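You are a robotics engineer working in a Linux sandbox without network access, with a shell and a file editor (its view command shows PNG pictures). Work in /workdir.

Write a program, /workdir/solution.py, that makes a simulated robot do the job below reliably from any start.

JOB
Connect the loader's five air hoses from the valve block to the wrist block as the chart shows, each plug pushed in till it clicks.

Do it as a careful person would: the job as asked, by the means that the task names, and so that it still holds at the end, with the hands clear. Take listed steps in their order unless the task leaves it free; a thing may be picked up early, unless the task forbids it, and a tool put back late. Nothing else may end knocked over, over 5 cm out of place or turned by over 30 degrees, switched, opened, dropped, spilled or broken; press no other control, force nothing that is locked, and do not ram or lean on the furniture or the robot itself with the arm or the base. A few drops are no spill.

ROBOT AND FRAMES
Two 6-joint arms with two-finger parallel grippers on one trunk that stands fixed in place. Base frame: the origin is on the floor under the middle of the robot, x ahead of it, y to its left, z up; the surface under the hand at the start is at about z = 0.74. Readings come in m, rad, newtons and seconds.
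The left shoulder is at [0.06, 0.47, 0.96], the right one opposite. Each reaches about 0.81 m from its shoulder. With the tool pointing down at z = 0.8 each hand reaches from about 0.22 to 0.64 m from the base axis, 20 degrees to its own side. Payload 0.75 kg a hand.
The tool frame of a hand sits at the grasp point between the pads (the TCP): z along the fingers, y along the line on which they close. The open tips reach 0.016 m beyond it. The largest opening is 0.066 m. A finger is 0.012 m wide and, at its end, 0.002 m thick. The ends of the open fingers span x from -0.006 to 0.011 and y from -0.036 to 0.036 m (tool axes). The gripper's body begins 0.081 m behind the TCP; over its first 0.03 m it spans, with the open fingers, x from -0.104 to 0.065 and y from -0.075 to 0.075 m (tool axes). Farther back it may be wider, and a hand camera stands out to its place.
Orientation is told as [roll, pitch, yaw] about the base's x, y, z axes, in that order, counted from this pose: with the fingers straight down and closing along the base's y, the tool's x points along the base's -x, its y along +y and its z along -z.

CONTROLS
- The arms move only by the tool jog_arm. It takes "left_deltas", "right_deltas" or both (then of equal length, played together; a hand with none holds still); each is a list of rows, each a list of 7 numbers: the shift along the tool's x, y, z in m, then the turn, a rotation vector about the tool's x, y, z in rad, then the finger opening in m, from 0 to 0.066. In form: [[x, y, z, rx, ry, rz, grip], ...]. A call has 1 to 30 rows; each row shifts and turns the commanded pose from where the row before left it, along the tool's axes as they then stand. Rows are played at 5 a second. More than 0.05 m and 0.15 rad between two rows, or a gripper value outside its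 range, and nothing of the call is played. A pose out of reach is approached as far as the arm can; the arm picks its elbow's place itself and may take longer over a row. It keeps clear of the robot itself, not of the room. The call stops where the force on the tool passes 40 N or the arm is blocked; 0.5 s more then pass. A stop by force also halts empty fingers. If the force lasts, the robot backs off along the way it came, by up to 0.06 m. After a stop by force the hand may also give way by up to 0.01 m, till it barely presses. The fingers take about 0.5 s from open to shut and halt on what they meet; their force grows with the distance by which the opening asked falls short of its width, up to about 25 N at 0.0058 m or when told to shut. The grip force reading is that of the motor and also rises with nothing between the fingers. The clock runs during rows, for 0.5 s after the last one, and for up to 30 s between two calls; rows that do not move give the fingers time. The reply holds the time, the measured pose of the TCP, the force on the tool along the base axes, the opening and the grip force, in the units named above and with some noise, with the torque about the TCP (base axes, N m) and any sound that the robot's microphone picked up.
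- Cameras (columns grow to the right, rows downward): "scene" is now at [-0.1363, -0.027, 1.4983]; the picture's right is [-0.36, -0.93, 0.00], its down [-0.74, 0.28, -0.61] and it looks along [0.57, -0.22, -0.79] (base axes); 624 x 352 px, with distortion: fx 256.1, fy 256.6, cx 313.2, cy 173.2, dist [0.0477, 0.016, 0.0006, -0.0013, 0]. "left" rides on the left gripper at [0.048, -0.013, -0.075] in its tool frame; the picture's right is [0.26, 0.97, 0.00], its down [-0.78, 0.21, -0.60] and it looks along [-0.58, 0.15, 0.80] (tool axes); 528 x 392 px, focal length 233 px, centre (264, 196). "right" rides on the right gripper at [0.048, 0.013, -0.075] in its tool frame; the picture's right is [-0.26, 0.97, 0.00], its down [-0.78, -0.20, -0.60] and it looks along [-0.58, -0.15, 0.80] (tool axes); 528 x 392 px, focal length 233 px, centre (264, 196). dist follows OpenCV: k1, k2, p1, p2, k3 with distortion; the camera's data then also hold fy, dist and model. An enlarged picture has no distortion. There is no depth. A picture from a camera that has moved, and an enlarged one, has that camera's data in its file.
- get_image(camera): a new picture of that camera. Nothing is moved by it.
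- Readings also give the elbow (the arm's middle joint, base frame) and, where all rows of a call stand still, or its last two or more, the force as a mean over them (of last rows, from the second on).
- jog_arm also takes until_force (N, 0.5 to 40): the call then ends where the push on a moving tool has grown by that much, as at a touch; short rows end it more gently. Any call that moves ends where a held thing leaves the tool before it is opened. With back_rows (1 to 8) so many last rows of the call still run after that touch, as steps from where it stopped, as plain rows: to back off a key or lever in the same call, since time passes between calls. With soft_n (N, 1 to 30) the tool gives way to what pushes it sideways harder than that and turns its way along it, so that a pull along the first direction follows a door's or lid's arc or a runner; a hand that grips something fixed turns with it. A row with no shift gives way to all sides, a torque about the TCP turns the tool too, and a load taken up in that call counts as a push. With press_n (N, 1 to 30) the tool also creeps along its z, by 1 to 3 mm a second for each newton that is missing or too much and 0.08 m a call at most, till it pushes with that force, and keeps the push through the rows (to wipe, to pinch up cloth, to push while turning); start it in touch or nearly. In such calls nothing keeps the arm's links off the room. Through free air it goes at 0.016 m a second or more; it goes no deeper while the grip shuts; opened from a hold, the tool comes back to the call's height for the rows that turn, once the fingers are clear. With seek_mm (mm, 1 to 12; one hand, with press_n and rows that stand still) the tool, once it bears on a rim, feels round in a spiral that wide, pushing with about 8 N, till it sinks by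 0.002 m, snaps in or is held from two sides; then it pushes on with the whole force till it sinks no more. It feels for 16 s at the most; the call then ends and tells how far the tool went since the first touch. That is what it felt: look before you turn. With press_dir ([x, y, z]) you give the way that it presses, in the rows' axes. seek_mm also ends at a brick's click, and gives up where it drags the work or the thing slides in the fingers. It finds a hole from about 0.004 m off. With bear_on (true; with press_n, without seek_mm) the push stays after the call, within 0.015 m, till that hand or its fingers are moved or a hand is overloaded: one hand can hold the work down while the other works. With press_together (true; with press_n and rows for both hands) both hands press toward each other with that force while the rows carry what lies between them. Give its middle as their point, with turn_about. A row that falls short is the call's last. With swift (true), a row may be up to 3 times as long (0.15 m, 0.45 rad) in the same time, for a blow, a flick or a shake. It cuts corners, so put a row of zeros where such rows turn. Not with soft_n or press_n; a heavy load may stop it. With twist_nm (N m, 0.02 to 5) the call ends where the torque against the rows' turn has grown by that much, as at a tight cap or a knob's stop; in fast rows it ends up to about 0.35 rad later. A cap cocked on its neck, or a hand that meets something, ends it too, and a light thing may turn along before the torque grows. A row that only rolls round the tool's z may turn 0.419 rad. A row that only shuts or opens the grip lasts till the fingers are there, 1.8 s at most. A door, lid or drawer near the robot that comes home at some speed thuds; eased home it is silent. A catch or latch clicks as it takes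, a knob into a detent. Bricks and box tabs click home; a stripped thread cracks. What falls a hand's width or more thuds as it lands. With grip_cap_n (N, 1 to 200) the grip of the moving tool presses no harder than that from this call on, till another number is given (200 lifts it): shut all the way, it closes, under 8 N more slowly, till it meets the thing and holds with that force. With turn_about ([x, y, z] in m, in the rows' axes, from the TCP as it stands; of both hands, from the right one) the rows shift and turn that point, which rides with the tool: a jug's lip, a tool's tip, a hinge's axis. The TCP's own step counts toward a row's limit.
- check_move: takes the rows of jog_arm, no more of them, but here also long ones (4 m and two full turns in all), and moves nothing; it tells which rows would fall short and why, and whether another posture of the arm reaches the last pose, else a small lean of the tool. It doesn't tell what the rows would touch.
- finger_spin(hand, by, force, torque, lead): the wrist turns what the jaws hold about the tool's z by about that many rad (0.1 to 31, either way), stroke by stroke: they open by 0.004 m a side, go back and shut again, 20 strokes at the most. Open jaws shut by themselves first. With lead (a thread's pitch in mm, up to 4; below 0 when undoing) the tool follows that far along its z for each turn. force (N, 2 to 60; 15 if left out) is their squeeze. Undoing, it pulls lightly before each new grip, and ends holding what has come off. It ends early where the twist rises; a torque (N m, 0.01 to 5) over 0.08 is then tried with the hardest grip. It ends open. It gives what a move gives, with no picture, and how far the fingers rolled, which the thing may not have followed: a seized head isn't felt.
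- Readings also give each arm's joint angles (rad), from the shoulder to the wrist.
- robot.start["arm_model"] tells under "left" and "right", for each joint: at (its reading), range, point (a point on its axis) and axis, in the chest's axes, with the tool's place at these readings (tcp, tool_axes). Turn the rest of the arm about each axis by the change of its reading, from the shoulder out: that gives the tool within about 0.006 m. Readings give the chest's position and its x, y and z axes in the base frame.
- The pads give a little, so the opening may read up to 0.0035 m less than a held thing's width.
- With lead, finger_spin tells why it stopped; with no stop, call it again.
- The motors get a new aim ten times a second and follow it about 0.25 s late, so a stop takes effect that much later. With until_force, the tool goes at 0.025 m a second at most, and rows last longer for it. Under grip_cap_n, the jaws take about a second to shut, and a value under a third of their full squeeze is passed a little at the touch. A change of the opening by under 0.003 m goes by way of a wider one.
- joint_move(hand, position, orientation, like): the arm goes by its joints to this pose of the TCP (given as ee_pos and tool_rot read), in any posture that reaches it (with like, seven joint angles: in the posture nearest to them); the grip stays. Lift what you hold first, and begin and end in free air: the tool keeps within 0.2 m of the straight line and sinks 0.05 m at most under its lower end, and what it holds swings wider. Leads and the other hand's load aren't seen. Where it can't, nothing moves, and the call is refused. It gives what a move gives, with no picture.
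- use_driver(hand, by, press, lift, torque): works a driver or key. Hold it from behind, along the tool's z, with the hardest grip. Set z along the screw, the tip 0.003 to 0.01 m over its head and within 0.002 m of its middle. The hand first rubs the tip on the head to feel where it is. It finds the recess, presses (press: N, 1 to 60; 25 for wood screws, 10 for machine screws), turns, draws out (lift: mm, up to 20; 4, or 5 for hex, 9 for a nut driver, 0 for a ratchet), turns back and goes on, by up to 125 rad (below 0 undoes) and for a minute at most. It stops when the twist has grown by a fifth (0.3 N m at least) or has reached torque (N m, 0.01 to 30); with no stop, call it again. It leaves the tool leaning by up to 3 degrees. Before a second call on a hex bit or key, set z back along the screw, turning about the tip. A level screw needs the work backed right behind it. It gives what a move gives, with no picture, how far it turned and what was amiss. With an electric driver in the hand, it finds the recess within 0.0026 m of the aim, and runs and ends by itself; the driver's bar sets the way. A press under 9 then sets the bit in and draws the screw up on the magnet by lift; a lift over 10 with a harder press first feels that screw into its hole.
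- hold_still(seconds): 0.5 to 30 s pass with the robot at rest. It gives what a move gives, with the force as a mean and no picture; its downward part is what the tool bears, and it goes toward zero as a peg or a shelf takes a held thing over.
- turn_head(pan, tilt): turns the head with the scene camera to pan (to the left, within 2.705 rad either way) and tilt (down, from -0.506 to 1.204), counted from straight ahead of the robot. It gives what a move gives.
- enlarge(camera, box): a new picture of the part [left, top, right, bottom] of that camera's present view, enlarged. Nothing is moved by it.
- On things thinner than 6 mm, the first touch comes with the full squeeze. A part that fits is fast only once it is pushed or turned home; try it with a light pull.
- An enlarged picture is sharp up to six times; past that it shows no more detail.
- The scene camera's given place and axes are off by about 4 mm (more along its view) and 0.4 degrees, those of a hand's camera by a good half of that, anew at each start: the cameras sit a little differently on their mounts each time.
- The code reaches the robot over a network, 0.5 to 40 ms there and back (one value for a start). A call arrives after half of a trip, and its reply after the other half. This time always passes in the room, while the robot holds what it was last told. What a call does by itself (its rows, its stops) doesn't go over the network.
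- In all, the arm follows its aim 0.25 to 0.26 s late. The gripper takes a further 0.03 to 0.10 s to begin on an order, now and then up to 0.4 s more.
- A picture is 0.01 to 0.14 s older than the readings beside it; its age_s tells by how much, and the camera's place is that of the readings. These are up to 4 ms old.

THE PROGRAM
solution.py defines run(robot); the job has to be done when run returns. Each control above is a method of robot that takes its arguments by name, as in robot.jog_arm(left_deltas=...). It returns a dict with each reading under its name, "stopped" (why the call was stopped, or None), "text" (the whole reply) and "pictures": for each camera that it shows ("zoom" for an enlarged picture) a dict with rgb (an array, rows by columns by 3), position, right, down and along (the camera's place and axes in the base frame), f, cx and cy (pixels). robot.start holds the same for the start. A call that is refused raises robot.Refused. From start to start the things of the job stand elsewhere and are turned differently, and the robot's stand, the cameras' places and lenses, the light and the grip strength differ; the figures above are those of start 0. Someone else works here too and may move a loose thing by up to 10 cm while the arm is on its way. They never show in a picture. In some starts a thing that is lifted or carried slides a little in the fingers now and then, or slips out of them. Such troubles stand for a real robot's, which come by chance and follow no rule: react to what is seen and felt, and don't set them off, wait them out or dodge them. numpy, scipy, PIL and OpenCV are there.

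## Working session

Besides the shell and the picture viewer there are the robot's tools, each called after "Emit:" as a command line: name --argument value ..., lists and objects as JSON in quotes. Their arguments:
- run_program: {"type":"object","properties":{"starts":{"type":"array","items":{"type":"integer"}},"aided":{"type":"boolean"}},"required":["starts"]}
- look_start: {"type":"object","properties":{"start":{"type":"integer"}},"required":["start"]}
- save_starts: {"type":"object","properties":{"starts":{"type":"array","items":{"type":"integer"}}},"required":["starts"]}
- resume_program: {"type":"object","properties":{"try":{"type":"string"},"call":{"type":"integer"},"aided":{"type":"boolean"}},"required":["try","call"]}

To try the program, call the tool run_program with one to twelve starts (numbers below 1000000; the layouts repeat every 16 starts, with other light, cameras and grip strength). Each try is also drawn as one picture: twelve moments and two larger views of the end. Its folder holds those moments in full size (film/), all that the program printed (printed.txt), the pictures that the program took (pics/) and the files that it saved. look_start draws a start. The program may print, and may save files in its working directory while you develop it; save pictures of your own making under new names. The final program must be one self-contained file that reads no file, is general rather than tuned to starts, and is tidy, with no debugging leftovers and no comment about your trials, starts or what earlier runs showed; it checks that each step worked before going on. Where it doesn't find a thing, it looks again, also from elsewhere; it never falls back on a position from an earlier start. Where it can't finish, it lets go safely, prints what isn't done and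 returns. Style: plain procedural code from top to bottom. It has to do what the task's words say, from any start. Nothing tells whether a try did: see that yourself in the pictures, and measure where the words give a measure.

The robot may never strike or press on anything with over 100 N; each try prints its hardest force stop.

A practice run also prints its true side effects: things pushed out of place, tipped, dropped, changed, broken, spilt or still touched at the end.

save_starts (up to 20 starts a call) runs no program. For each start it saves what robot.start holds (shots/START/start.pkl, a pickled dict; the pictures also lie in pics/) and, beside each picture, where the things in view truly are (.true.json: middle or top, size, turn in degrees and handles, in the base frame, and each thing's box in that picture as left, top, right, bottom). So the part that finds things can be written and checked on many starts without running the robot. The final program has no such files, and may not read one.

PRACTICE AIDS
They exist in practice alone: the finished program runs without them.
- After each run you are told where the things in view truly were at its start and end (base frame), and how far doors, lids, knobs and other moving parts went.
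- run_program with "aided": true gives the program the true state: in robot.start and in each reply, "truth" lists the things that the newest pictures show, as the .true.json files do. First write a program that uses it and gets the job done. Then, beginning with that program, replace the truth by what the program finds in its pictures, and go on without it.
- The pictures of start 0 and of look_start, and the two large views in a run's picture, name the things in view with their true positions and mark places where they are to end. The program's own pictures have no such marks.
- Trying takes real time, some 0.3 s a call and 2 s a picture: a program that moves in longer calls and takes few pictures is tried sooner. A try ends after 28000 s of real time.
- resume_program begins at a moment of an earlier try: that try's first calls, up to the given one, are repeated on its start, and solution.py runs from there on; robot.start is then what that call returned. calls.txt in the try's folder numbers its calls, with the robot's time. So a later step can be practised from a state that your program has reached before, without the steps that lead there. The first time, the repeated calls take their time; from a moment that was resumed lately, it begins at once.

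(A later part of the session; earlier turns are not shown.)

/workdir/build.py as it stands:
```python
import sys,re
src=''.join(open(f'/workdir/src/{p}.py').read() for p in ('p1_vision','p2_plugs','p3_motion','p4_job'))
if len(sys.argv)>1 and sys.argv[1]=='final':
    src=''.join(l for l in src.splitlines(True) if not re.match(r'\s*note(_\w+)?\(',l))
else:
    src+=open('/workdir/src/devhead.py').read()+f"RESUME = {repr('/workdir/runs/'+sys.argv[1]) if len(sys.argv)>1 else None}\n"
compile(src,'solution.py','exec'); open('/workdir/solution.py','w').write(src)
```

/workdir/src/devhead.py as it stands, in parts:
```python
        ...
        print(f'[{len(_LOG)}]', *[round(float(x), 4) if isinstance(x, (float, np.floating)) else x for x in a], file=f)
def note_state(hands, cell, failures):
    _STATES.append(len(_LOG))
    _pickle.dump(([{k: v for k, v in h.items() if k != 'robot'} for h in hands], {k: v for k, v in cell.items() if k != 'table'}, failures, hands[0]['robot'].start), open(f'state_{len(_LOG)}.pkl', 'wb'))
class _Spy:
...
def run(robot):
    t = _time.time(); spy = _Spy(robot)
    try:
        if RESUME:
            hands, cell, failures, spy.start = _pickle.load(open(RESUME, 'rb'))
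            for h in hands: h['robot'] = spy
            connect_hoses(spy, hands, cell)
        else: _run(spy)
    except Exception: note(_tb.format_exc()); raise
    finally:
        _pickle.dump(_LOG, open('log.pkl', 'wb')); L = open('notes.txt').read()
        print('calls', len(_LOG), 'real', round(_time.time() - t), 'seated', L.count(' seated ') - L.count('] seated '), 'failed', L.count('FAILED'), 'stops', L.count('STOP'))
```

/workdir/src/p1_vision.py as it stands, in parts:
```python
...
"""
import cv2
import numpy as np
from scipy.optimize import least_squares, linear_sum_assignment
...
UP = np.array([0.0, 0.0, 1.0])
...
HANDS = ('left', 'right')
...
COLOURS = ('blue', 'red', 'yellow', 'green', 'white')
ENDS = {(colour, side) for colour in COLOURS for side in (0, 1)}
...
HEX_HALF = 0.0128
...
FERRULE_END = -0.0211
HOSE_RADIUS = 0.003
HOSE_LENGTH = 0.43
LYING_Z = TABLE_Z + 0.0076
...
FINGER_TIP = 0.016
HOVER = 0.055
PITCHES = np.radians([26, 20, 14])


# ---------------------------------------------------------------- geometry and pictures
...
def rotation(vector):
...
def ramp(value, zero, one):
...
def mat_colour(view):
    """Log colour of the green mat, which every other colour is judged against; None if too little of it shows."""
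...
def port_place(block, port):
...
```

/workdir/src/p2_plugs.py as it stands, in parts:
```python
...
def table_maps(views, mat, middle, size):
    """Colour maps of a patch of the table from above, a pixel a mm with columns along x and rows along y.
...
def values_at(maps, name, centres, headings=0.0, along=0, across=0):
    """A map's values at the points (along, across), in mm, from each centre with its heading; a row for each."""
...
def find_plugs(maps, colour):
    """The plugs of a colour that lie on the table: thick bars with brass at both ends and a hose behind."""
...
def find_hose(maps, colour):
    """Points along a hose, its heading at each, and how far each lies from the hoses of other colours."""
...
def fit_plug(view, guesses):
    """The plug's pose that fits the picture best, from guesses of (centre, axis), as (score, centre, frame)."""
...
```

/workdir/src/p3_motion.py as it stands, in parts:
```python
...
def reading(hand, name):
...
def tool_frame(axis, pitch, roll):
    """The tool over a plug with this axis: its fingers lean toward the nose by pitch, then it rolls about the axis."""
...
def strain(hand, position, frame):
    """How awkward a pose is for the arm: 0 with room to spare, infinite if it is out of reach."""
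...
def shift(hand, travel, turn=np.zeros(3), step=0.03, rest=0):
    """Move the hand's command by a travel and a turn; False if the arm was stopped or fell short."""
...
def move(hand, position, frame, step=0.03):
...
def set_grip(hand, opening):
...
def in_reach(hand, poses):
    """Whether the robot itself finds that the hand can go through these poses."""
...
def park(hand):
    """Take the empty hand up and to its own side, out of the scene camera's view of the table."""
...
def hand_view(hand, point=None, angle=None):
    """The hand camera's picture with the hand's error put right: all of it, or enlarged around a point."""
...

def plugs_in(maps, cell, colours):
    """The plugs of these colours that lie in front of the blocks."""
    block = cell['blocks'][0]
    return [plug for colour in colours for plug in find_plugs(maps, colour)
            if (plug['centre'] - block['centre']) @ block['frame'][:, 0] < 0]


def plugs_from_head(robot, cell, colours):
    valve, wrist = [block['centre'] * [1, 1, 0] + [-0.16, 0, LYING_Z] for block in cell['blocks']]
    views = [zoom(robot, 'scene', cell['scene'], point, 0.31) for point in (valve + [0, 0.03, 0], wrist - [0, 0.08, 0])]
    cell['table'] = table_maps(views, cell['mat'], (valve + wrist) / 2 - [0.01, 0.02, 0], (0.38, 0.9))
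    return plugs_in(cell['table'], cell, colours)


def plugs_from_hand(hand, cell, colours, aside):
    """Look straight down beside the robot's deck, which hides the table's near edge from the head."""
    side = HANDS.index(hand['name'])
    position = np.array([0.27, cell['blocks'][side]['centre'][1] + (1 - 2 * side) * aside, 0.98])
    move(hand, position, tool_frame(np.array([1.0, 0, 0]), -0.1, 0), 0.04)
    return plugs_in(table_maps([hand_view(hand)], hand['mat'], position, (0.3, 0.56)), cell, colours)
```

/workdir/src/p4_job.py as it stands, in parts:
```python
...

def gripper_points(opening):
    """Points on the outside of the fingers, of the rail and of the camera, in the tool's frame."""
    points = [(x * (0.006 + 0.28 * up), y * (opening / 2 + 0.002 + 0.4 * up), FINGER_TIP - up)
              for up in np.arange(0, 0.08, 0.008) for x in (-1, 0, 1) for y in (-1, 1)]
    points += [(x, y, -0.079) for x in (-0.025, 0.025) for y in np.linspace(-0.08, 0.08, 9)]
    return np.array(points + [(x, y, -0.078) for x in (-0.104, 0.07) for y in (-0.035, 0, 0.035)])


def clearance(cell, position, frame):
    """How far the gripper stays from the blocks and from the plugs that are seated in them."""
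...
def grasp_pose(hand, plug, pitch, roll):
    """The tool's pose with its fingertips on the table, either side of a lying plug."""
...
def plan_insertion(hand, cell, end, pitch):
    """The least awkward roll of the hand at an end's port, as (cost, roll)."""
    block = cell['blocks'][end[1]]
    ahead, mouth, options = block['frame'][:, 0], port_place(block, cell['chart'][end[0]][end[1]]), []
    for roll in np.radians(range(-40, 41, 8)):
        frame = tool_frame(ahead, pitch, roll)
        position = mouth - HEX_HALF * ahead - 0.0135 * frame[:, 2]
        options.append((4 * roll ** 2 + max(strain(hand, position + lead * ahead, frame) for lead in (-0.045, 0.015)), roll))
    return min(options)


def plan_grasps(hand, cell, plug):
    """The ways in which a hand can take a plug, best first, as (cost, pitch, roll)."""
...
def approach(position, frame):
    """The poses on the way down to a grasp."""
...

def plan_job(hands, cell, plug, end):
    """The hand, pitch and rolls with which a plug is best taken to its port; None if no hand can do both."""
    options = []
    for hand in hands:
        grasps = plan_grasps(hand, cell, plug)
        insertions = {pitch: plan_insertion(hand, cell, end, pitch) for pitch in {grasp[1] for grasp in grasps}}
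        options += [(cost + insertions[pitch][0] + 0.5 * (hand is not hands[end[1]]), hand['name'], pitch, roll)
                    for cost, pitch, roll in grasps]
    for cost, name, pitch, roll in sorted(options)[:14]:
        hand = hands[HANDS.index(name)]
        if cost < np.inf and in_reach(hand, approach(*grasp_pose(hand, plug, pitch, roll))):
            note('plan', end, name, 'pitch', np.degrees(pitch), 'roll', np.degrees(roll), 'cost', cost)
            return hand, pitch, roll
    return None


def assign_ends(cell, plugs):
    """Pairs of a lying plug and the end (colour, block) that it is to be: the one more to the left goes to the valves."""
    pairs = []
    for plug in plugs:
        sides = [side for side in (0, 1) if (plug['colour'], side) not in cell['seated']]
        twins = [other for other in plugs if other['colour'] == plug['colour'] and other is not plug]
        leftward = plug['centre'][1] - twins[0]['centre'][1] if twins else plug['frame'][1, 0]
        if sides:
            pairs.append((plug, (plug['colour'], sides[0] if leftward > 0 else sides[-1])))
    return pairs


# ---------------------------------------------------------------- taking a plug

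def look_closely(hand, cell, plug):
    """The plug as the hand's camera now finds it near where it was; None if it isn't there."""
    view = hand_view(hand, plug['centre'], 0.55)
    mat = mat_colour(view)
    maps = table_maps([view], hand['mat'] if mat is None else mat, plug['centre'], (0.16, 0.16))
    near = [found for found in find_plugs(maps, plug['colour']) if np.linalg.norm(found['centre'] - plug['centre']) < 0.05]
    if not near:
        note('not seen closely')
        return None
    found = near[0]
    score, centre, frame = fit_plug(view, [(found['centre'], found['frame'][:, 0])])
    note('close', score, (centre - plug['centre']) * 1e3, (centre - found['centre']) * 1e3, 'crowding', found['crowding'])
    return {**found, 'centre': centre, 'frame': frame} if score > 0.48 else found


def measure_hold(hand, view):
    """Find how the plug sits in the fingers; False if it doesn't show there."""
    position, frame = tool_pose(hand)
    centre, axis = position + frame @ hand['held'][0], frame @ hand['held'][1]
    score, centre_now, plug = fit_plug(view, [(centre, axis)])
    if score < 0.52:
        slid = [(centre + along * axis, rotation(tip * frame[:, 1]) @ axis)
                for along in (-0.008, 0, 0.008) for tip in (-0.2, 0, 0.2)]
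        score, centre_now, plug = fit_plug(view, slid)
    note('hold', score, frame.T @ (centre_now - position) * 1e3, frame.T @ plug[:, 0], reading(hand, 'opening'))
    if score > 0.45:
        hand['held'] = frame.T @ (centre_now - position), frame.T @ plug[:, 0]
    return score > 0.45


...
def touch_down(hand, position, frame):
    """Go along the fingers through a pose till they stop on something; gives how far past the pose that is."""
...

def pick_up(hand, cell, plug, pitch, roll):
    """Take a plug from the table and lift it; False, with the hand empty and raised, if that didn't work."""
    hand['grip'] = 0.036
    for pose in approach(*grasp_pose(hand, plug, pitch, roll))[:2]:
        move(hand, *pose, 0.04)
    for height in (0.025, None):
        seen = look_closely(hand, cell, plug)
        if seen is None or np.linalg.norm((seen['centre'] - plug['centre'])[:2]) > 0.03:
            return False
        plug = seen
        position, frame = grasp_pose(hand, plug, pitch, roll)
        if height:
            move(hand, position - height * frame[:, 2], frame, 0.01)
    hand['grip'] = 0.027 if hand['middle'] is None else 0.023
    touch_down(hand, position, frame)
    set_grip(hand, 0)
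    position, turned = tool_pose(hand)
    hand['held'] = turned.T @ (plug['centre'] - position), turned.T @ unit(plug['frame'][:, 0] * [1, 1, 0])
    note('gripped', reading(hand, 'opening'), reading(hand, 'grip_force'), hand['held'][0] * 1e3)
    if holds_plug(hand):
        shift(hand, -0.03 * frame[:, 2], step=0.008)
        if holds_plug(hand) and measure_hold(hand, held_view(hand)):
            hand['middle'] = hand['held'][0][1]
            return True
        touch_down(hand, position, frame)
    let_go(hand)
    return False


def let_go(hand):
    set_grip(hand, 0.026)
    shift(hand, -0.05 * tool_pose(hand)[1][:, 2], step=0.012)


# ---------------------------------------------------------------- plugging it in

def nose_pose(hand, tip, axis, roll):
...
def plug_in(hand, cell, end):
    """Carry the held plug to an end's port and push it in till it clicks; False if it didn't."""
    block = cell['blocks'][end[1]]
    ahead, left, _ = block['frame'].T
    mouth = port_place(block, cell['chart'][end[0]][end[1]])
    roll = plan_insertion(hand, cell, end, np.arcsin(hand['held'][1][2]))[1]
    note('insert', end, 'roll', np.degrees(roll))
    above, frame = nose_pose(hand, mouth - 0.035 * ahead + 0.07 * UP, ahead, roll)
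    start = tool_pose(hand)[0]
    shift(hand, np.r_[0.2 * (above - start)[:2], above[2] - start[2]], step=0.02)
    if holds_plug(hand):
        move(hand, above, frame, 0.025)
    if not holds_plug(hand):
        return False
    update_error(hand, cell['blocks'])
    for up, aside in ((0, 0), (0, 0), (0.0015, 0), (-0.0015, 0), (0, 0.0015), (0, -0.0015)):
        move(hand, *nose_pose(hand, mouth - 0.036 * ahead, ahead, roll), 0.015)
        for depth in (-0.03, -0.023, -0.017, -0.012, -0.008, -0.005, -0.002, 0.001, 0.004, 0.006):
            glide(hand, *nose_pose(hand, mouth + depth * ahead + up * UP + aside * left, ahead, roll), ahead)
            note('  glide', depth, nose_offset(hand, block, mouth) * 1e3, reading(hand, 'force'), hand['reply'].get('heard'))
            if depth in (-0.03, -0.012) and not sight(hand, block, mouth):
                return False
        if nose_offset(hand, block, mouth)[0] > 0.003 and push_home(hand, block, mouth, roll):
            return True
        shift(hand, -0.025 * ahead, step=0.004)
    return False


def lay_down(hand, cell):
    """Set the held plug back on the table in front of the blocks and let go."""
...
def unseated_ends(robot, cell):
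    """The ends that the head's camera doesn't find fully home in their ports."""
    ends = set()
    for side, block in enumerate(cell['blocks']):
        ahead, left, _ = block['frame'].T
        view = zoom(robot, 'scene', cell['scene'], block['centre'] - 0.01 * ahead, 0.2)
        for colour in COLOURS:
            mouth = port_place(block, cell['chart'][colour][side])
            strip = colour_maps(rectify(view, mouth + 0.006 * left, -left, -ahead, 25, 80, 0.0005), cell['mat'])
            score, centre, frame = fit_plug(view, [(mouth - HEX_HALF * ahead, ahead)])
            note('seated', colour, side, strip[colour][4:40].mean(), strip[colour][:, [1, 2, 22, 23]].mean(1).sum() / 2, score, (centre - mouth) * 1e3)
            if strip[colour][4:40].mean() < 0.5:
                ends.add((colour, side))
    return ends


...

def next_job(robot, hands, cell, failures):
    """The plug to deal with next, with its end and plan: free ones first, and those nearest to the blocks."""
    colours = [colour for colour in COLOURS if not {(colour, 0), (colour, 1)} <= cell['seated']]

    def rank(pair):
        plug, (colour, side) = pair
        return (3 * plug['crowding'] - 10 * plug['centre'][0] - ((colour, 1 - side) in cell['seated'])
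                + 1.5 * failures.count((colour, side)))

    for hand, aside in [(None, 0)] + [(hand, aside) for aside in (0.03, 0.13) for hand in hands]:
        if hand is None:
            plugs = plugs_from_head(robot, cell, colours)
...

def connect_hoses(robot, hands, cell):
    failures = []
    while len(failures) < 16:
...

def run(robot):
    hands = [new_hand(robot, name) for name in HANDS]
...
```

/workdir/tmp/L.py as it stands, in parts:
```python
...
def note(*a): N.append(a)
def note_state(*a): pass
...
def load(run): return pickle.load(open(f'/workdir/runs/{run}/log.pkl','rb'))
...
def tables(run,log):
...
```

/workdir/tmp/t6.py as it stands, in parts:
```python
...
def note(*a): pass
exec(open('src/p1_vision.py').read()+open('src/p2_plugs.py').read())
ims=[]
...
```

View /workdir/tmp/a.png

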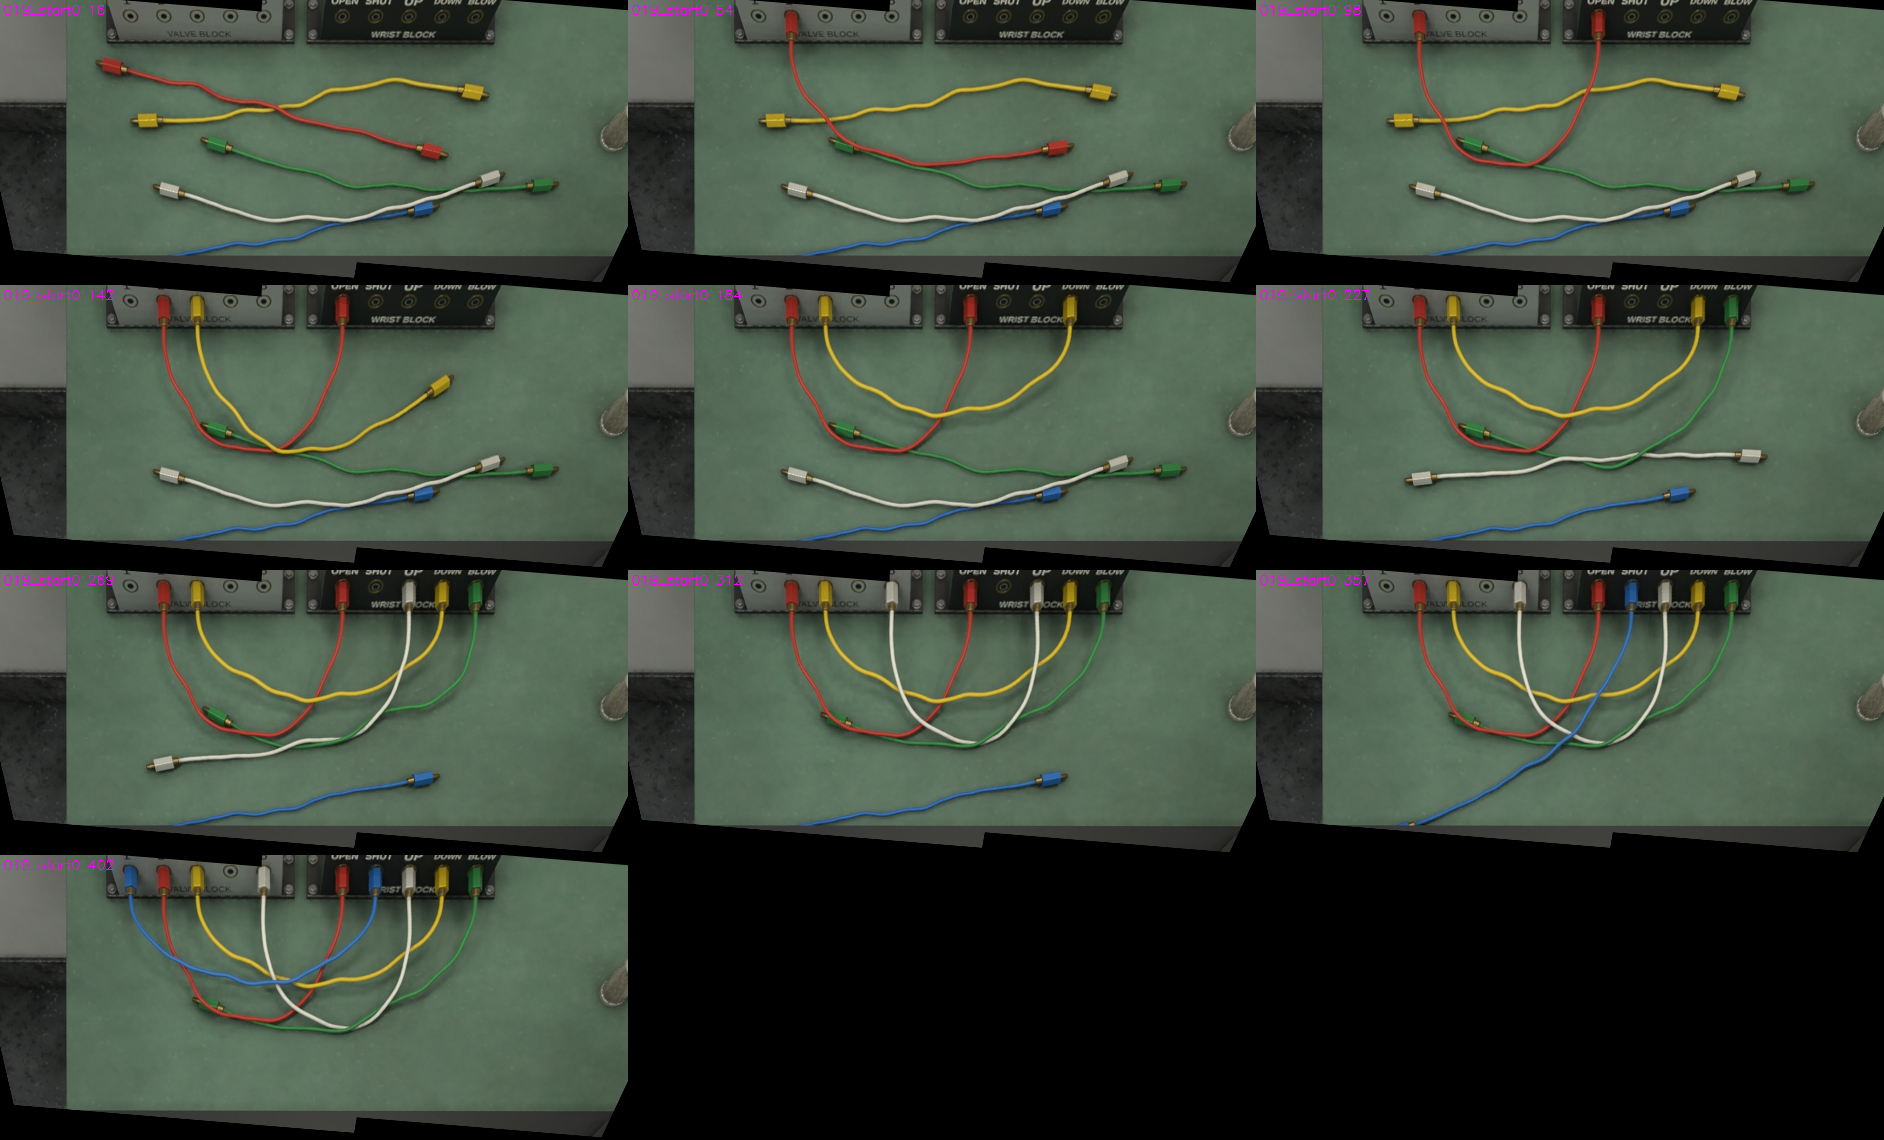

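```bash
cd /workdir && cp -r src tmp/src_bak1 && python3 - <<'EOF'
import re
p='src/p4_job.py'; s=open(p).read()

# --- planning
a=s.index('def plan_job('); b=s.index('# ---------------------------------------------------------------- taking a plug')
s=s[:a]+'''def plan_job(hands, cell, plug, end):
    """The hand, pitch and roll with which a plug is best taken to its port; None if no hand can do that."""
    options = []
    for k, hand in enumerate(hands):
        grasps = plan_grasps(hand, cell, plug)
        insertions = {pitch: plan_insertion(hand, cell, end, pitch) for pitch in {grasp[1] for grasp in grasps}}
        options += [(cost + insertions[pitch][0] + 0.5 * (hand['name'] != HANDS[end[1]]), k, pitch, roll)
                    for cost, pitch, roll in grasps]
    for cost, k, pitch, roll in sorted(options)[:20]:
        if cost < np.inf and can_grasp(hands[k], *grasp_pose(hands[k], plug, pitch, roll)):
            note('plan', end, hands[k]['name'], 'pitch', np.degrees(pitch), 'roll', np.degrees(roll), 'cost', cost)
            return hands[k], pitch, roll
    return None


def assign_ends(cell, plugs):
    """The lying plugs by the end (colour, block) that each is to be: the one more to the left goes to the valves."""
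    ends = {}
    for plug in reversed(plugs):
        sides = [side for side in (0, 1) if (plug['colour'], side) not in cell['seated']]
        twins = [other for other in plugs if other['colour'] == plug['colour'] and other is not plug]
        leftward = plug['centre'][1] - twins[0]['centre'][1] if twins else plug['frame'][1, 0]
        ends[plug['colour'], sides[0] if leftward > 0 else sides[-1]] = plug
    return ends


def hose_end(cell, plugs, seated, end):
    """Where a hose leaves an end's plug, and how it sets out; a hidden plug is put where its hose last shows."""
    colour, side = end
    if end in seated:
        ahead = cell['blocks'][side]['frame'][:, 0]
        return mouth_of(cell, end) + (FERRULE_END - HEX_HALF) * ahead, -ahead - 0.3 * UP
    if end in plugs:
        axis = plugs[end]['frame'][:, 0]
        return plugs[end]['centre'] + FERRULE_END * axis, -0.5 * axis
    other = colour, 1 - side
    anchor = plugs[other]['centre'] if other in plugs else mouth_of(cell, other)
    points = np.vstack([find_hose(cell['table'], colour)[0], anchor])
    return points[np.linalg.norm(points - anchor, axis=1).argmax()], np.zeros(3)


def hose_curve(cell, plugs, seated, colour):
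    """Points along the course that a hose is likely to take with these ends seated."""
    (start, out), (finish, back) = [hose_end(cell, plugs, seated, (colour, side)) for side in (0, 1)]
    t = np.linspace(0, 1, 60)[:, None]
    for bulge in np.arange(0.04, 0.3, 0.01):
        curve = ((1 - t) ** 3 * start + 3 * (1 - t) ** 2 * t * (start + bulge * out)
                 + 3 * (1 - t) * t ** 2 * (finish + bulge * back) + t ** 3 * finish)
        if np.linalg.norm(np.diff(curve, axis=0), axis=1).sum() > HOSE_LENGTH:
            break
    return curve


def covering_risks(cell, plugs):
    """For each plug, the risk of meeting plugs under other hoses if it goes first and the rest in their best order."""
    risks = {}
    for colour in COLOURS:
        others = {end: plug for end, plug in plugs.items() if end[0] != colour}
        risks[colour, ()] = {end: ramp(plug['gaps'][colour], 0.018, 0.011) for end, plug in others.items()}
        for sides in ((0,), (1,), (0, 1)):
            if all((colour, side) in plugs for side in sides):
                curve = hose_curve(cell, plugs, cell['seated'] | {(colour, side) for side in sides}, colour)
                gaps = {end: np.hypot(*(curve - plug['centre']).T[:2]).min() for end, plug in others.items()}
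                risks[colour, sides] = {end: 0.6 * np.exp(-(gap / 0.03) ** 2) for end, gap in gaps.items()}
    least, totals = {frozenset(plugs): 0}, {}
    for count in reversed(range(len(plugs))):
        for taken in map(frozenset, combinations(plugs, count)):
            hoses = [risks[colour, tuple(side for side in (0, 1) if (colour, side) in taken)] for colour in COLOURS]
            totals = {end: sum(hose.get(end, 0) for hose in hoses) + least[taken | {end}] for end in plugs.keys() - taken}
            least[taken] = min(totals.values())
    return totals


'''+s[b:]

s=s.replace('''def plan_job(''','''def can_grasp(hand, position, frame):
    """Whether the robot finds a grasp in reach, with some room to spare toward the table and its own body."""
    return in_reach(hand, approach(position + 0.006 * frame[:, 2] - [0.005, 0, 0], frame))


def plan_job(''',1)
s=s.replace('''def gripper_points(opening):''','''def mouth_of(cell, end):
    """The mouth of the port that the chart gives for an end."""
    return port_place(cell['blocks'][end[1]], cell['chart'][end[0]][end[1]])


def gripper_points(opening):''',1)
s=s.replace('''    block = cell['blocks'][end[1]]
    ahead, mouth, options = block['frame'][:, 0], port_place(block, cell['chart'][end[0]][end[1]]), []''','''    ahead, mouth, options = cell['blocks'][end[1]]['frame'][:, 0], mouth_of(cell, end), []''')
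s=s.replace('''    mouth = port_place(block, cell['chart'][end[0]][end[1]])
    roll =''','''    mouth = mouth_of(cell, end)
    roll =''')
s=s.replace("mouth = port_place(block, cell['chart'][colour][side])","mouth = mouth_of(cell, (colour, side))")

# --- taking
a=s.index('def look_closely('); b=s.index('def measure_hold(')
s=s[:a]+'''def close_maps(hand, point):
    """The hand camera's view of the table around a point, and its colour maps."""
    view = hand_view(hand, point, 0.55)
    mat = mat_colour(view)
    return view, table_maps([view], hand['mat'] if mat is None else mat, point, (0.16, 0.16))


def look_closely(hand, plug):
    """The plug as the hand's camera now finds it; None if it is no longer there or another hose is in the way."""
    view, maps = close_maps(hand, plug['centre'])
    near = [found for found in find_plugs(maps, plug['colour'])
            if np.linalg.norm((found['centre'] - plug['centre'])[:2]) < 0.03]
    note('near', [(found['score'], found['gaps']) for found in near])
    if not near or min(near[0]['gaps'].values()) < 0.0105:
        return None
    found = near[0]
    score, centre, frame = fit_plug(view, [(found['centre'], found['frame'][:, 0])])
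    note('close', score, (centre - plug['centre']) * 1e3, (centre - found['centre']) * 1e3, frame[:, 0])
    return {**found, 'centre': centre, 'frame': frame} if score > 0.48 else found


'''+s[b:]
a=s.index('def pick_up('); b=s.index("    hand['grip'] = 0.027 if")
s=s[:a]+'''def pick_up(hand, cell, plug, end, pitch, roll):
    """Take a plug from the table and lift it; False, with the hand empty and raised, if that didn't work."""
    hand['grip'] = 0.036
    for pose in approach(*grasp_pose(hand, plug, pitch, roll))[:2]:
        move(hand, *pose, 0.04)
    plug = look_closely(hand, plug)
    plan = plug and plan_job([hand], cell, plug, end)
    if not plan:
        return False
    position, frame = grasp_pose(hand, plug, *plan[1:])
    move(hand, position - 0.025 * frame[:, 2], frame, 0.01)
    plug = look_closely(hand, plug)
    if not plug:
        return False
    position, frame = grasp_pose(hand, plug, *plan[1:])
'''+s[b:]

# --- drawing out
s=s.replace('''# ---------------------------------------------------------------- plugging it in
''','''# ---------------------------------------------------------------- freeing a plug by its hose

def open_place(cell, colour, spot, plug, anchor):
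    """Where to take a spot of a hose so that its plug, carried along or trailing, comes to lie in the open."""
    valve, wrist = [block['centre'] for block in cell['blocks']]
    steps = np.arange(-0.16, 0.161, 0.01)
    goals = spot + np.stack(np.meshgrid(steps, steps, 0), -1).reshape(-1, 3)
    length, distances = np.linalg.norm(plug - spot), np.linalg.norm(plug - goals, axis=1)[:, None] + 1e-6
    trailing = goals + (plug - goals) * np.minimum((length + 0.02) / distances, 1)
    room = np.full(len(goals), 0.045)
    for places in (plug + goals - spot, trailing):
        x, y, _ = places.T
        gaps = [values_at(cell['table'], (other, 'gap'), places)[:, 0] for other in COLOURS if other != colour]
        room = np.min([room, *gaps, x - 0.22, valve[0] - 0.04 - x, valve[1] + 0.15 - y, y - wrist[1] + 0.18,
                       np.linalg.norm(places - plug, axis=1)], 0)
    slack = max(np.linalg.norm(spot - anchor), HOSE_LENGTH - 0.03 - 1.2 * length) - np.linalg.norm(goals - anchor, axis=1)
    allowed = (slack >= 0) & (goals[:, 0] > 0.23) & (goals[:, 0] < valve[0] - 0.07)
    score = np.where(allowed, room - 0.05 * np.linalg.norm(goals - spot, axis=1), -1)
    note('open place', spot, goals[score.argmax()], 'room', room[score.argmax()], 'plug', plug, 'anchor', anchor)
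    return goals[score.argmax()] if score.max() > 0 else None


def hose_pose(hand, spot, heading):
    """The tool's pose with its fingertips on the table, either side of a hose."""
    frame = tool_frame(rotation(UP * heading)[:, 0], 0.17, 0)
    return spot - (hand['middle'] or 0) * frame[:, 1] - 0.005 * UP - FINGER_TIP * frame[:, 2], frame


def plan_pull(hands, cell, plugs, end, skip):
    """A hand, a free spot on the hose near an end's plug, the heading there and the way to pull it; None if none is."""
    plug, anchor = [hose_end(cell, plugs, cell['seated'], (end[0], side))[0] for side in (end[1], 1 - end[1])]
    spots, headings, gaps = find_hose(cell['table'], end[0])
    distances = np.linalg.norm(spots - plug, axis=1)
    tried = 0.02 * skip
    for k in np.argsort(distances):
        if gaps[k] < 0.011 or distances[k] < tried + 0.015 or np.linalg.norm(spots[k] - anchor) < 0.1:
            continue
        tried = distances[k]
        goal = open_place(cell, end[0], spots[k], plug, anchor)
        if goal is None:
            continue
        options = []
        for index, hand in enumerate(hands):
            for heading in (headings[k], headings[k] + np.pi):
                poses = [hose_pose(hand, place, heading) for place in (spots[k], goal)]
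                if min(clearance(cell, *pose) for pose in poses) > 0.005:
                    options.append((max(strain(hand, *pose) for pose in poses) + 0.5 * (index != end[1]), index, heading))
        for cost, index, heading in sorted(options):
            if cost < np.inf and all(can_grasp(hands[index], *hose_pose(hands[index], place, heading))
                                     for place in (spots[k], goal)):
                return hands[index], spots[k], heading, goal - spots[k]
    return None


def pull_hose(hand, colour, spot, heading, travel):
    """Pinch a hose at a spot, draw it over the table and let go; False if the fingers didn't get it."""
    hand['grip'] = 0.036
    for pose in approach(*hose_pose(hand, spot, heading))[:2]:
        move(hand, *pose, 0.04)
    for height in (0.025, 0.02):
        spots, headings, gaps = find_hose(close_maps(hand, spot)[1], colour)
        distances = np.linalg.norm(spots - spot, axis=1) + (gaps < 0.009)
        if distances.min(initial=1) > 0.025:
            return False
        k = (distances - 0.5 * np.minimum(gaps, 0.02)).argmin()
        note('hose seen', (spots[k] - spot) * 1e3, np.degrees(headings[k] - heading), gaps[k])
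        spot, heading = spots[k], heading + (headings[k] - heading + np.pi / 2) % np.pi - np.pi / 2
        position, frame = hose_pose(hand, spot, heading)
        move(hand, position - height * frame[:, 2], frame, 0.01)
    hand['grip'] = 0.016
    touch_down(hand, position, frame)
    set_grip(hand, 0.001)
    pinched = 0.003 < reading(hand, 'opening') < 0.008
    note('pinched', reading(hand, 'opening'), reading(hand, 'grip_force'))
    if pinched:
        shift(hand, 0.015 * UP, step=0.005)
        shift(hand, travel, step=0.008)
        note('pulled', reading(hand, 'opening'), reading(hand, 'force'))
    let_go(hand, 0.016)
    return pinched


# ---------------------------------------------------------------- plugging it in
''')
s=s.replace('''def let_go(hand):
    set_grip(hand, 0.026)''','''def let_go(hand, opening=0.026):
    set_grip(hand, opening)''')

# --- the job
a=s.index('def next_job('); b=s.index('def run(')
s=s[:a]+'''def choose_job(hands, cell, plugs, misses):
    """The free plug to take next, with its end and plan; None if there is none."""
    risks = covering_risks(cell, plugs)
    ranks = {end: risks[end] - 0.5 * plug['centre'][0] - 0.05 * ((end[0], 1 - end[1]) in cell['seated'])
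             + 0.3 * misses[end] for end, plug in plugs.items()}
    note('plugs', *[f"\\n     {e} {plugs[e]['centre'][:2]} {np.degrees(np.arctan2(*plugs[e]['frame'][1::-1, 0])):.0f} gap {1e3 * min(plugs[e]['gaps'].values()):.0f} risk {risks[e]:.2f}" for e in sorted(ranks, key=ranks.get)])
    for end in sorted(ranks, key=ranks.get):
        if misses[end] < 2 and min(plugs[end]['gaps'].values()) > 0.007:
            plan = plan_job(hands, cell, plugs[end], end)
            if plan:
                return plugs[end], end, plan
    return None


def search_near_edge(hands, cell, seen, misses):
    """Look with the hands for the plugs that the head didn't see; gives a job as choose_job does."""
    for aside in (0.03, 0.13):
        for side, hand in enumerate(hands):
            if any(end[1] == side and end not in seen and misses[end] < 2 for end in ENDS - cell['seated']):
                plugs = assign_ends(cell, plugs_from_hand(hand, cell, aside))
                job = choose_job(hands, cell, plugs, misses)
                if not job or job[2][0] is not hand:
                    park(hand)
                if job:
                    return job
    return None


def free_a_plug(hands, cell, plugs, pulls):
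    """Draw one of the remaining plugs into the open by its hose; gives its end, or None if there is no way to."""
    for end in sorted(ENDS - cell['seated'], key=lambda end: (pulls[end], end)):
        plan = plan_pull(hands, cell, plugs, end, pulls[end] % 3)
        pulls[end] += 1
        if plan:
            note('pull', end, plan[0]['name'], plan[1:])
            pull_hose(plan[0], end[0], *plan[1:])
            park(plan[0])
            return end
    return None


def connect_hoses(hands, cell):
    """Plug in one end after another, looking at the table anew before each."""
    misses, pulls = Counter(), Counter()
    for _ in range(MOST_ROUNDS):
        note_state(hands, cell)
        if cell['seated'] == ENDS:
            return
        plugs = assign_ends(cell, plugs_from_head(hands[0]['robot'], cell))
        job = choose_job(hands, cell, plugs, misses) or search_near_edge(hands, cell, plugs, misses)
        if not job:
            misses[free_a_plug(hands, cell, plugs, pulls)] = 0
            continue
        plug, end, (hand, pitch, roll) = job
        misses[end] += 1
        if pick_up(hand, cell, plug, end, pitch, roll):
            if plug_in(hand, cell, end):
                let_go(hand)
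                cell['seated'].add(end)
                misses.clear()
            else:
                lay_down(hand, cell)
        note('== after', end, 'seated' if end in cell['seated'] else 'FAILED', hand['reply']['time'])
        park(hand)
        if cell['seated'] == ENDS:
            cell['seated'] -= unseated_ends(hand['robot'], cell)


'''+s[b:]
s=s.replace("connect_hoses(robot, hands, cell)\n    for colour","connect_hoses(hands, cell)\n    for colour")
open(p,'w').write(s)

p='src/p3_motion.py'; s=open(p).read()
s=s.replace('''def plugs_in(maps, cell, colours):
    """The plugs of these colours that lie in front of the blocks."""
    block = cell['blocks'][0]
''','''def plugs_in(maps, cell):
    """The plugs of unfinished hoses that lie in front of the blocks."""
    block = cell['blocks'][0]
    colours = [colour for colour in COLOURS if not {(colour, 0), (colour, 1)} <= cell['seated']]
''')
s=s.replace("def plugs_from_head(robot, cell, colours):","def plugs_from_head(robot, cell):").replace("plugs_in(cell['table'], cell, colours)","plugs_in(cell['table'], cell)")
s=s.replace("def plugs_from_hand(hand, cell, colours, aside):","def plugs_from_hand(hand, cell, aside):").replace("(0.3, 0.56)), cell, colours)","(0.3, 0.56)), cell)")
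open(p,'w').write(s)
p='src/p1_vision.py'; s=open(p).read()
s=s.replace('import cv2\n','from collections import Counter\nfrom itertools import combinations\n\nimport cv2\n',1).replace("HOSE_LENGTH = 0.43","HOSE_LENGTH = 0.42")
s=s.replace("PITCHES = np.radians([26, 20, 14])\n","PITCHES = np.radians([26, 20, 14])\nMOST_ROUNDS = 40\n")
open(p,'w').write(s)
p='src/devhead.py'; s=open(p).read()
s=s.replace("def note_state(hands, cell, failures):","def note_state(hands, cell):").replace("if k != 'table'}, failures, hands","if k != 'table'}, None, hands").replace("connect_hoses(spy, hands, cell)","connect_hoses(hands, cell)")
open(p,'w').write(s)
EOF
cat > tmp/t8.py <<'EOF'
from L import *
run='019_start0'; log=load(run); T=tables(run,log)
hands,cell,_,start=pickle.load(open(f'/workdir/runs/{run}/state_15.pkl','rb'))
seq=[('red',0),('red',1),('yellow',0),('yellow',1),('green',1),('white',1),('white',0),('blue',1),('blue',0),None]
for k,i in enumerate(T):
    V=[view(run,log,i),view(run,log,i+1)]; cell['table']=M=table_maps(V,cell['mat'],np.array([0.345,-0.08]),(0.38,0.9))
    P=assign_ends(cell,plugs_in(M,cell)); t=time.time(); R=covering_risks(cell,P)
    print(k,round(time.time()-t,2),{e:(round(1000*float(min(P[e]['gaps'].values()))),round(float(R[e]),2)) for e in sorted(R,key=R.get)})
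    if seq[k]: cell['seated'].add(seq[k])
# close looks
C=[21,23,59,61,103,105,147,149,189,191,232,234,274,276,317,319,365,367]
for n,(c,_) in zip(C,[e for e in seq[:9] for _ in (0,1)]):
    v=view(run,log,n); p=v['position']+v['along']*(LYING_Z-v['position'][2])/v['along'][2]
    M=table_maps([v],mat_colour(v),p,(0.16,0.16))
    print(n,c,[(round(float(f['score']),2),{a:round(1000*float(b)) for a,b in f['gaps'].items()}) for f in find_plugs(M,c)])
EOF
cd tmp && python3 t8.py
```

```text
0 0.09 {('green', 0): (33, 0.06), ('white', 0): (76, 0.07), ('yellow', 1): (80, 0.11), ('yellow', 0): (56, 0.11), ('red', 1): (51, 0.25), ('green', 1): (54, 0.45), ('red', 0): (38, 0.55), ('blue', 1): (8, 1.06), ('white', 1): (10, 1.06)}
1 0.08 {('yellow', 0): (46, 0.53), ('white', 0): (76, 0.54), ('yellow', 1): (79, 0.54), ('red', 1): (53, 0.57), ('green', 0): (5, 1.1), ('green', 1): (54, 1.48), ('blue', 1): (8, 1.53), ('white', 1): (10, 1.54)}
2 0.09 {('green', 0): (13, 0.74), ('white', 0): (68, 0.74), ('yellow', 1): (79, 0.79), ('yellow', 0): (37, 0.79), ('green', 1): (54, 1.13), ('blue', 1): (8, 1.74), ('white', 1): (10, 1.74)}
3 0.05 {('green', 0): (12, 0.83), ('white', 0): (70, 0.83), ('yellow', 1): (90, 0.88), ('green', 1): (54, 1.16), ('blue', 1): (8, 1.83), ('white', 1): (10, 1.85)}
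4 0.05 {('green', 1): (54, 1.0), ('green', 0): (11, 1.0), ('white', 0): (70, 1.0), ('blue', 1): (8, 2.0), ('white', 1): (10, 2.0)}
5 0.06 {('green', 0): (11, 0.94), ('blue', 1): (52, 0.94), ('white', 0): (74, 0.94), ('white', 1): (88, 0.94)}
6 0.04 {('green', 0): (10, 1.0), ('blue', 1): (99, 1.0), ('white', 0): (77, 1.0)}
7 0.04 {('blue', 1): (87, 0.0)}
8 0.0 {}
9 0.0 {}
21 red []
23 red [(0.85, {'blue': 100, 'yellow': 100, 'green': 100, 'white': 38})]
59 red []
61 red [(0.87, {'blue': 100, 'yellow': 100, 'green': 49, 'white': 65})]
103 yellow []
105 yellow [(0.82, {'blue': 100, 'red': 19, 'green': 100, 'white': 90})]
147 yellow []
149 yellow [(0.89, {'blue': 100, 'red': 100, 'green': 100, 'white': 97})]
189 green []
191 green [(0.89, {'blue': 100, 'red': 100, 'yellow': 100, 'white': 100})]
232 white []
234 white [(0.88, {'blue': 100, 'red': 100, 'yellow': 100, 'green': 100})]
274 white []
276 white [(0.86, {'blue': 73, 'red': 100, 'yellow': 100, 'green': 100})]
317 blue []
319 blue [(0.87, {'red': 100, 'yellow': 100, 'green': 100, 'white': 100})]
365 blue []
367 blue [(0.86, {'red': 100, 'yellow': 100, 'green': 100, 'white': 29})]
```

```bash
cd /workdir && python3 build.py 019_start0/state_401.pkl && sed -n 398,404p runs/019_start0/calls.txt | cut -c1-140
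```

```text
398 450.7 s jog_arm
399 452.3 s jog_arm
400 453.2 s jog_arm
401 455.8 s jog_arm
402 455.8 s enlarge
403 455.9 s enlarge
404 458.6 s jog_arm
```

Emit:
resume_program --try "019_start0" --call 401

```text
start 0: the program ran to its end; ended at 504 s after 46 calls; force stops 0; side effects: none; picture: runs/020_start0/film.png
truly, at the start (base frame, m): green air hose middle [0.325, -0.167, 0.744]; green hose plug middle [0.371, 0.058, 0.748], turned 50.0 degrees; green hose plug middle [0.315, -0.397, 0.748], turned 116.0 degrees; blue air hose middle [0.239, -0.004, 0.744]; blue hose plug middle [0.282, -0.231, 0.748], turned 21.0 degrees; white air hose middle [0.28, -0.101, 0.75]; white hose plug middle [0.307, 0.124, 0.748], turned 165.0 degrees; white hose plug middle [0.323, -0.323, 0.748], turned 21.0 degrees; red air hose middle [0.421, -0.021, 0.745]; red hose plug middle [0.478, 0.203, 0.748], turned 27.0 degrees; red hose plug middle [0.361, -0.243, 0.748], turned 106.0 degrees; yellow air hose middle [0.435, -0.074, 0.743]; yellow hose plug middle [0.403, 0.154, 0.748], turned 53.0 degrees; yellow hose plug middle [0.443, -0.3, 0.748], turned 36.0 degrees; new cartridge middle [0.385, -0.5, 0.77], turned 90.0 degrees
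truly, at the end (base frame, m): green air hose middle [0.416, -0.117, 0.77]; green hose plug middle [0.504, 0.035, 0.785], turned -87.0 degrees; green hose plug middle [0.504, -0.287, 0.785], turned 89.0 degrees; blue air hose middle [0.418, 0.009, 0.772]; blue hose plug middle [0.504, 0.168, 0.785], turned -92.0 degrees; blue hose plug middle [0.504, -0.156, 0.785], turned -70.0 degrees; white air hose middle [0.408, -0.089, 0.766]; white hose plug middle [0.502, -0.008, 0.785], turned 89.0 degrees; white hose plug middle [0.503, -0.2, 0.785], turned 90.0 degrees; red air hose middle [0.396, 0.014, 0.768]; red hose plug middle [0.499, 0.124, 0.785], turned 89.0 degrees; red hose plug middle [0.504, -0.112, 0.785], turned -78.0 degrees; yellow air hose middle [0.418, -0.08, 0.77]; yellow hose plug middle [0.503, 0.08, 0.785], turned -131.0 degrees; yellow hose plug middle [0.504, -0.244, 0.785], turned 89.0 degrees; clamp nut middle [0.415, -0.64, 0.87], turned -90.0 degrees
calls 46 real 145 seated 1 failed 0 stops 0
```

```bash
cd /workdir && cut -c1-190 runs/020_start0/notes.txt | grep -v -E "ring|locate"; ls runs/020_start0 runs/019_start0 | grep -v "^v0" | tr '\n' ' '; grep -E "push|eased" runs/019_start0/notes.txt | head -8
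```

```text
[2] plugs 
     ('green', 0) [0.367 0.065] 64 gap 7 risk 1.00
[3] check left every row is in reach
[3] plan ('green', 0) left pitch 26.0 roll 0.0 cost 0.0431
[6] near [(np.float32(0.9704459), {'blue': np.float32(0.027570128), 'red': np.float32(0.014388345), 'yellow': np.float32(0.058714863), 'white': np.float32(0.1)})]
[6] close 0.5856 [-4.787  1.231 -7.665] [ 0.213  4.231 -7.665] [0.377 0.925 0.044]
[7] check left every row is in reach
[7] plan ('green', 0) left pitch 26.0 roll 0.0 cost 0.0496
[9] near [(np.float32(0.87471026), {'blue': np.float32(0.030676603), 'red': np.float32(0.015329939), 'yellow': np.float32(0.1), 'white': np.float32(0.1)})]
[9] close 0.6212 [-1.201 -0.746  1.913] [-0.201  2.254 -5.752] [0.371 0.928 0.036]
[12]   touch [-0.139 -0.272 -8.354] [ 0.1 -1.1  1.4]
[13]   touch [-0.232  0.099 -3.97 ] [ 2.4 -3.8  0.9]
[14]   touch [ 0.157 -0.31  -3.046] [ 0.4 -2.3  2.4]
[15] gripped 0.0163 24.8 [-2.555  4.501 16.541]
[17] hold 0.6544 [-3.712  3.547 16.221] [-0.922  0.018  0.388] 0.0163
[17] insert ('green', 0) roll -8.0
[20] error left [ 2.889 -0.215 -2.335] [ 3.3   -1.205 -1.573]
[22]   glide -0.03 [-33.857   0.943   0.221] [-6.3  6.6  1.9] None
[23] hold 0.5725 [-3.285  3.641 16.467] [-0.919  0.017  0.393] 0.0163
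[23] sight [-0.021 -1.104  0.676] nose [-34.174  -0.156   0.349]
[24]   glide -0.023 [-23.945   0.215  -0.267] [-6.7  6.8  1.7] None
[25]   glide -0.017 [-17.212  -0.142  -0.254] [-6.7  6.5  1.7] None
[26]   glide -0.012 [-11.848  -0.369   0.271] [-8.   6.1  1. ] None
[27] hold 0.5515 [-3.573  3.824 16.307] [-0.92   0.012  0.391] 0.0163
[27] sight [-0.347 -0.226 -0.142] nose [-11.99   -0.505   0.453]
[28]   glide -0.008 [-7.713 -1.507  0.684] [-7.2  6.6  0.6] None
[29]   glide -0.005 [-5.147  0.081  0.42 ] [-7.9  6.5  0.8] None
[30]   glide -0.002 [-2.512  0.204  0.199] [-6.3  4.   1.4] None
[31]   glide 0.001 [ 0.61  -0.643 -0.974] [-7.4  6.6  1.2] None
[32]   glide 0.004 [ 3.375  0.421 -0.643] [-7.7  7.2  1.2] None
[33]   glide 0.006 [ 5.075  0.037 -0.846] [-6.1  4.4  1.8] None
[34]   push 2 [ 6.106  0.068 -0.69 ] [-10.7   8.8   2.9] 0.0163 None
[35]   push 4 [ 8.511  0.294 -0.787] [-13.9   9.5   1.7] 0.0163 None
[36]   push 6 [ 9.782  0.401 -0.956] [-14.9   7.1   2.4] 0.0163 None
[37]   push 8 [10.377  0.782 -0.455] [-18.1   9.5   3.3] 0.0163 None
[38]   push 10 [10.873  1.021 -0.448] [-18.    6.8   2.2] 0.0163 None
[39] HEARD snap
[39]   push 12 [14.627  1.207 -1.003] [-23.6  10.6   1. ] 0.0163 snap
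[40]   eased [14.328  0.091 -1.095] [-7.9  4.9  4.2]
[42] == after ('green', 0) seated 497.5
[45] seated blue 0 1.0 25.0067 0.4725 [-5.82   2.677 -8.515]
[45] seated red 0 0.9997 31.3021 0.4718 [-18.141   0.26   -1.157]
[45] seated yellow 0 1.0 27.9288 0.4825 [-9.085  0.279 -5.92 ]
[45] seated green 0 0.9964 26.3515 0.4468 [ -2.979  -0.361 -12.021]
[45] seated white 0 1.0 32.1368 0.4331 [-26.835  -0.09   12.208]
[46] seated blue 1 1.0 26.763 0.5232 [-10.177  -0.144  -4.114]
[46] seated red 1 1.0 26.9887 0.5099 [-15.296   0.889   1.331]
[46] seated yellow 1 1.0 28.0627 0.5388 [-8.589 -1.585 -5.914]
[46] seated green 1 1.0 26.5881 0.5042 [-8.996 -1.523 -5.908]
[46] seated white 1 1.0 28.1159 0.4722 [-14.162  -0.     -0.122]
runs/019_start0: calls.txt film film.png log.pkl notes.txt pics printed.txt solution.py state_141.pkl state_15.pkl state_183.pkl state_226.pkl state_268.pkl state_311.pkl state_356.pkl state_401.pkl state_53.pkl state_97.pkl  runs/020_start0: calls.txt film film.png log.pkl notes.txt pics printed.txt solution.py state_0.pkl state_46.pkl [46]   push 2 [7.02  0.418 0.046] [-12.2   8.3   5.4] 0.0142 None
[47]   push 4 [ 8.866  0.714 -0.341] [-12.    5.4   6.2] 0.0142 None
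[48]   push 6 [11.844  0.918 -0.291] [-13.1   5.4   3.2] 0.0142 snap
[49]   eased [12.072  0.623 -0.32 ] [-7.   5.9  3.4]
[86]   push 2 [ 7.009 -0.032 -0.155] [-8.5 -4.5  2.5] 0.0162 None
[87]   push 4 [ 8.262  0.241 -0.555] [-16.4  -9.3   3.5] 0.0162 None
[88]   push 6 [ 8.765  0.542 -0.655] [-14.1  -5.3   3.2] 0.0162 None
[89]   push 8 [ 9.169  0.435 -0.657] [-16.4  -8.2   2.6] 0.0162 None
```

View /workdir/runs/020_start0/film.png

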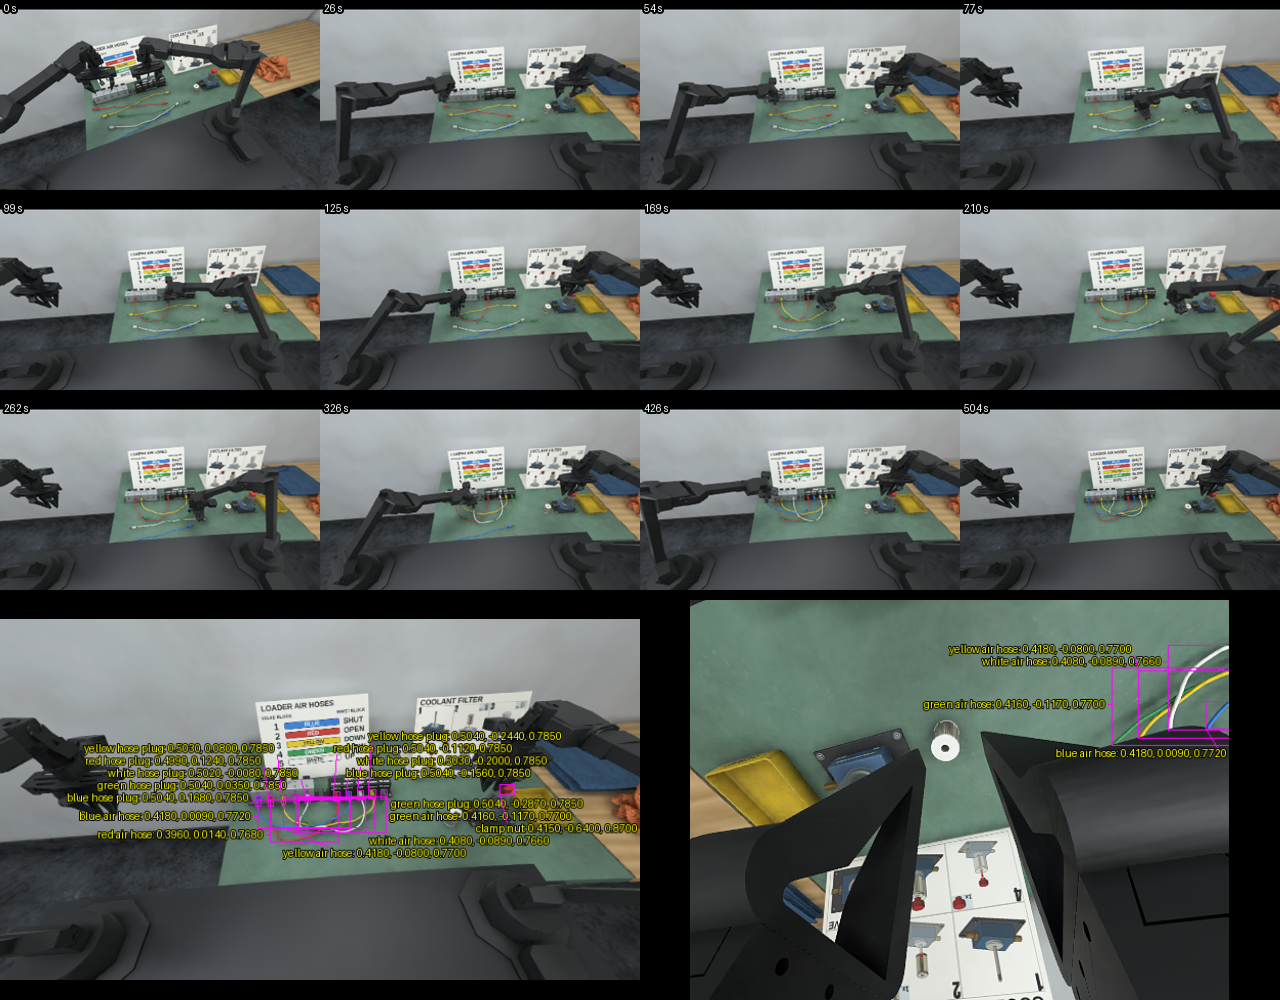

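```bash
cd /workdir && python3 tmp/L.py 020_start0 45 46 && python3 -c "
import cv2,numpy as np
a=[cv2.imread(f'/workdir/runs/020_start0/v00{n}.png') for n in (45,46)]; print(a[0].shape); cv2.imwrite('/workdir/tmp/a.png',cv2.resize(np.vstack(a),None,fx=1.6,fy=1.6,interpolation=cv2.INTER_CUBIC))"
```

```text
(350, 624, 3)
```

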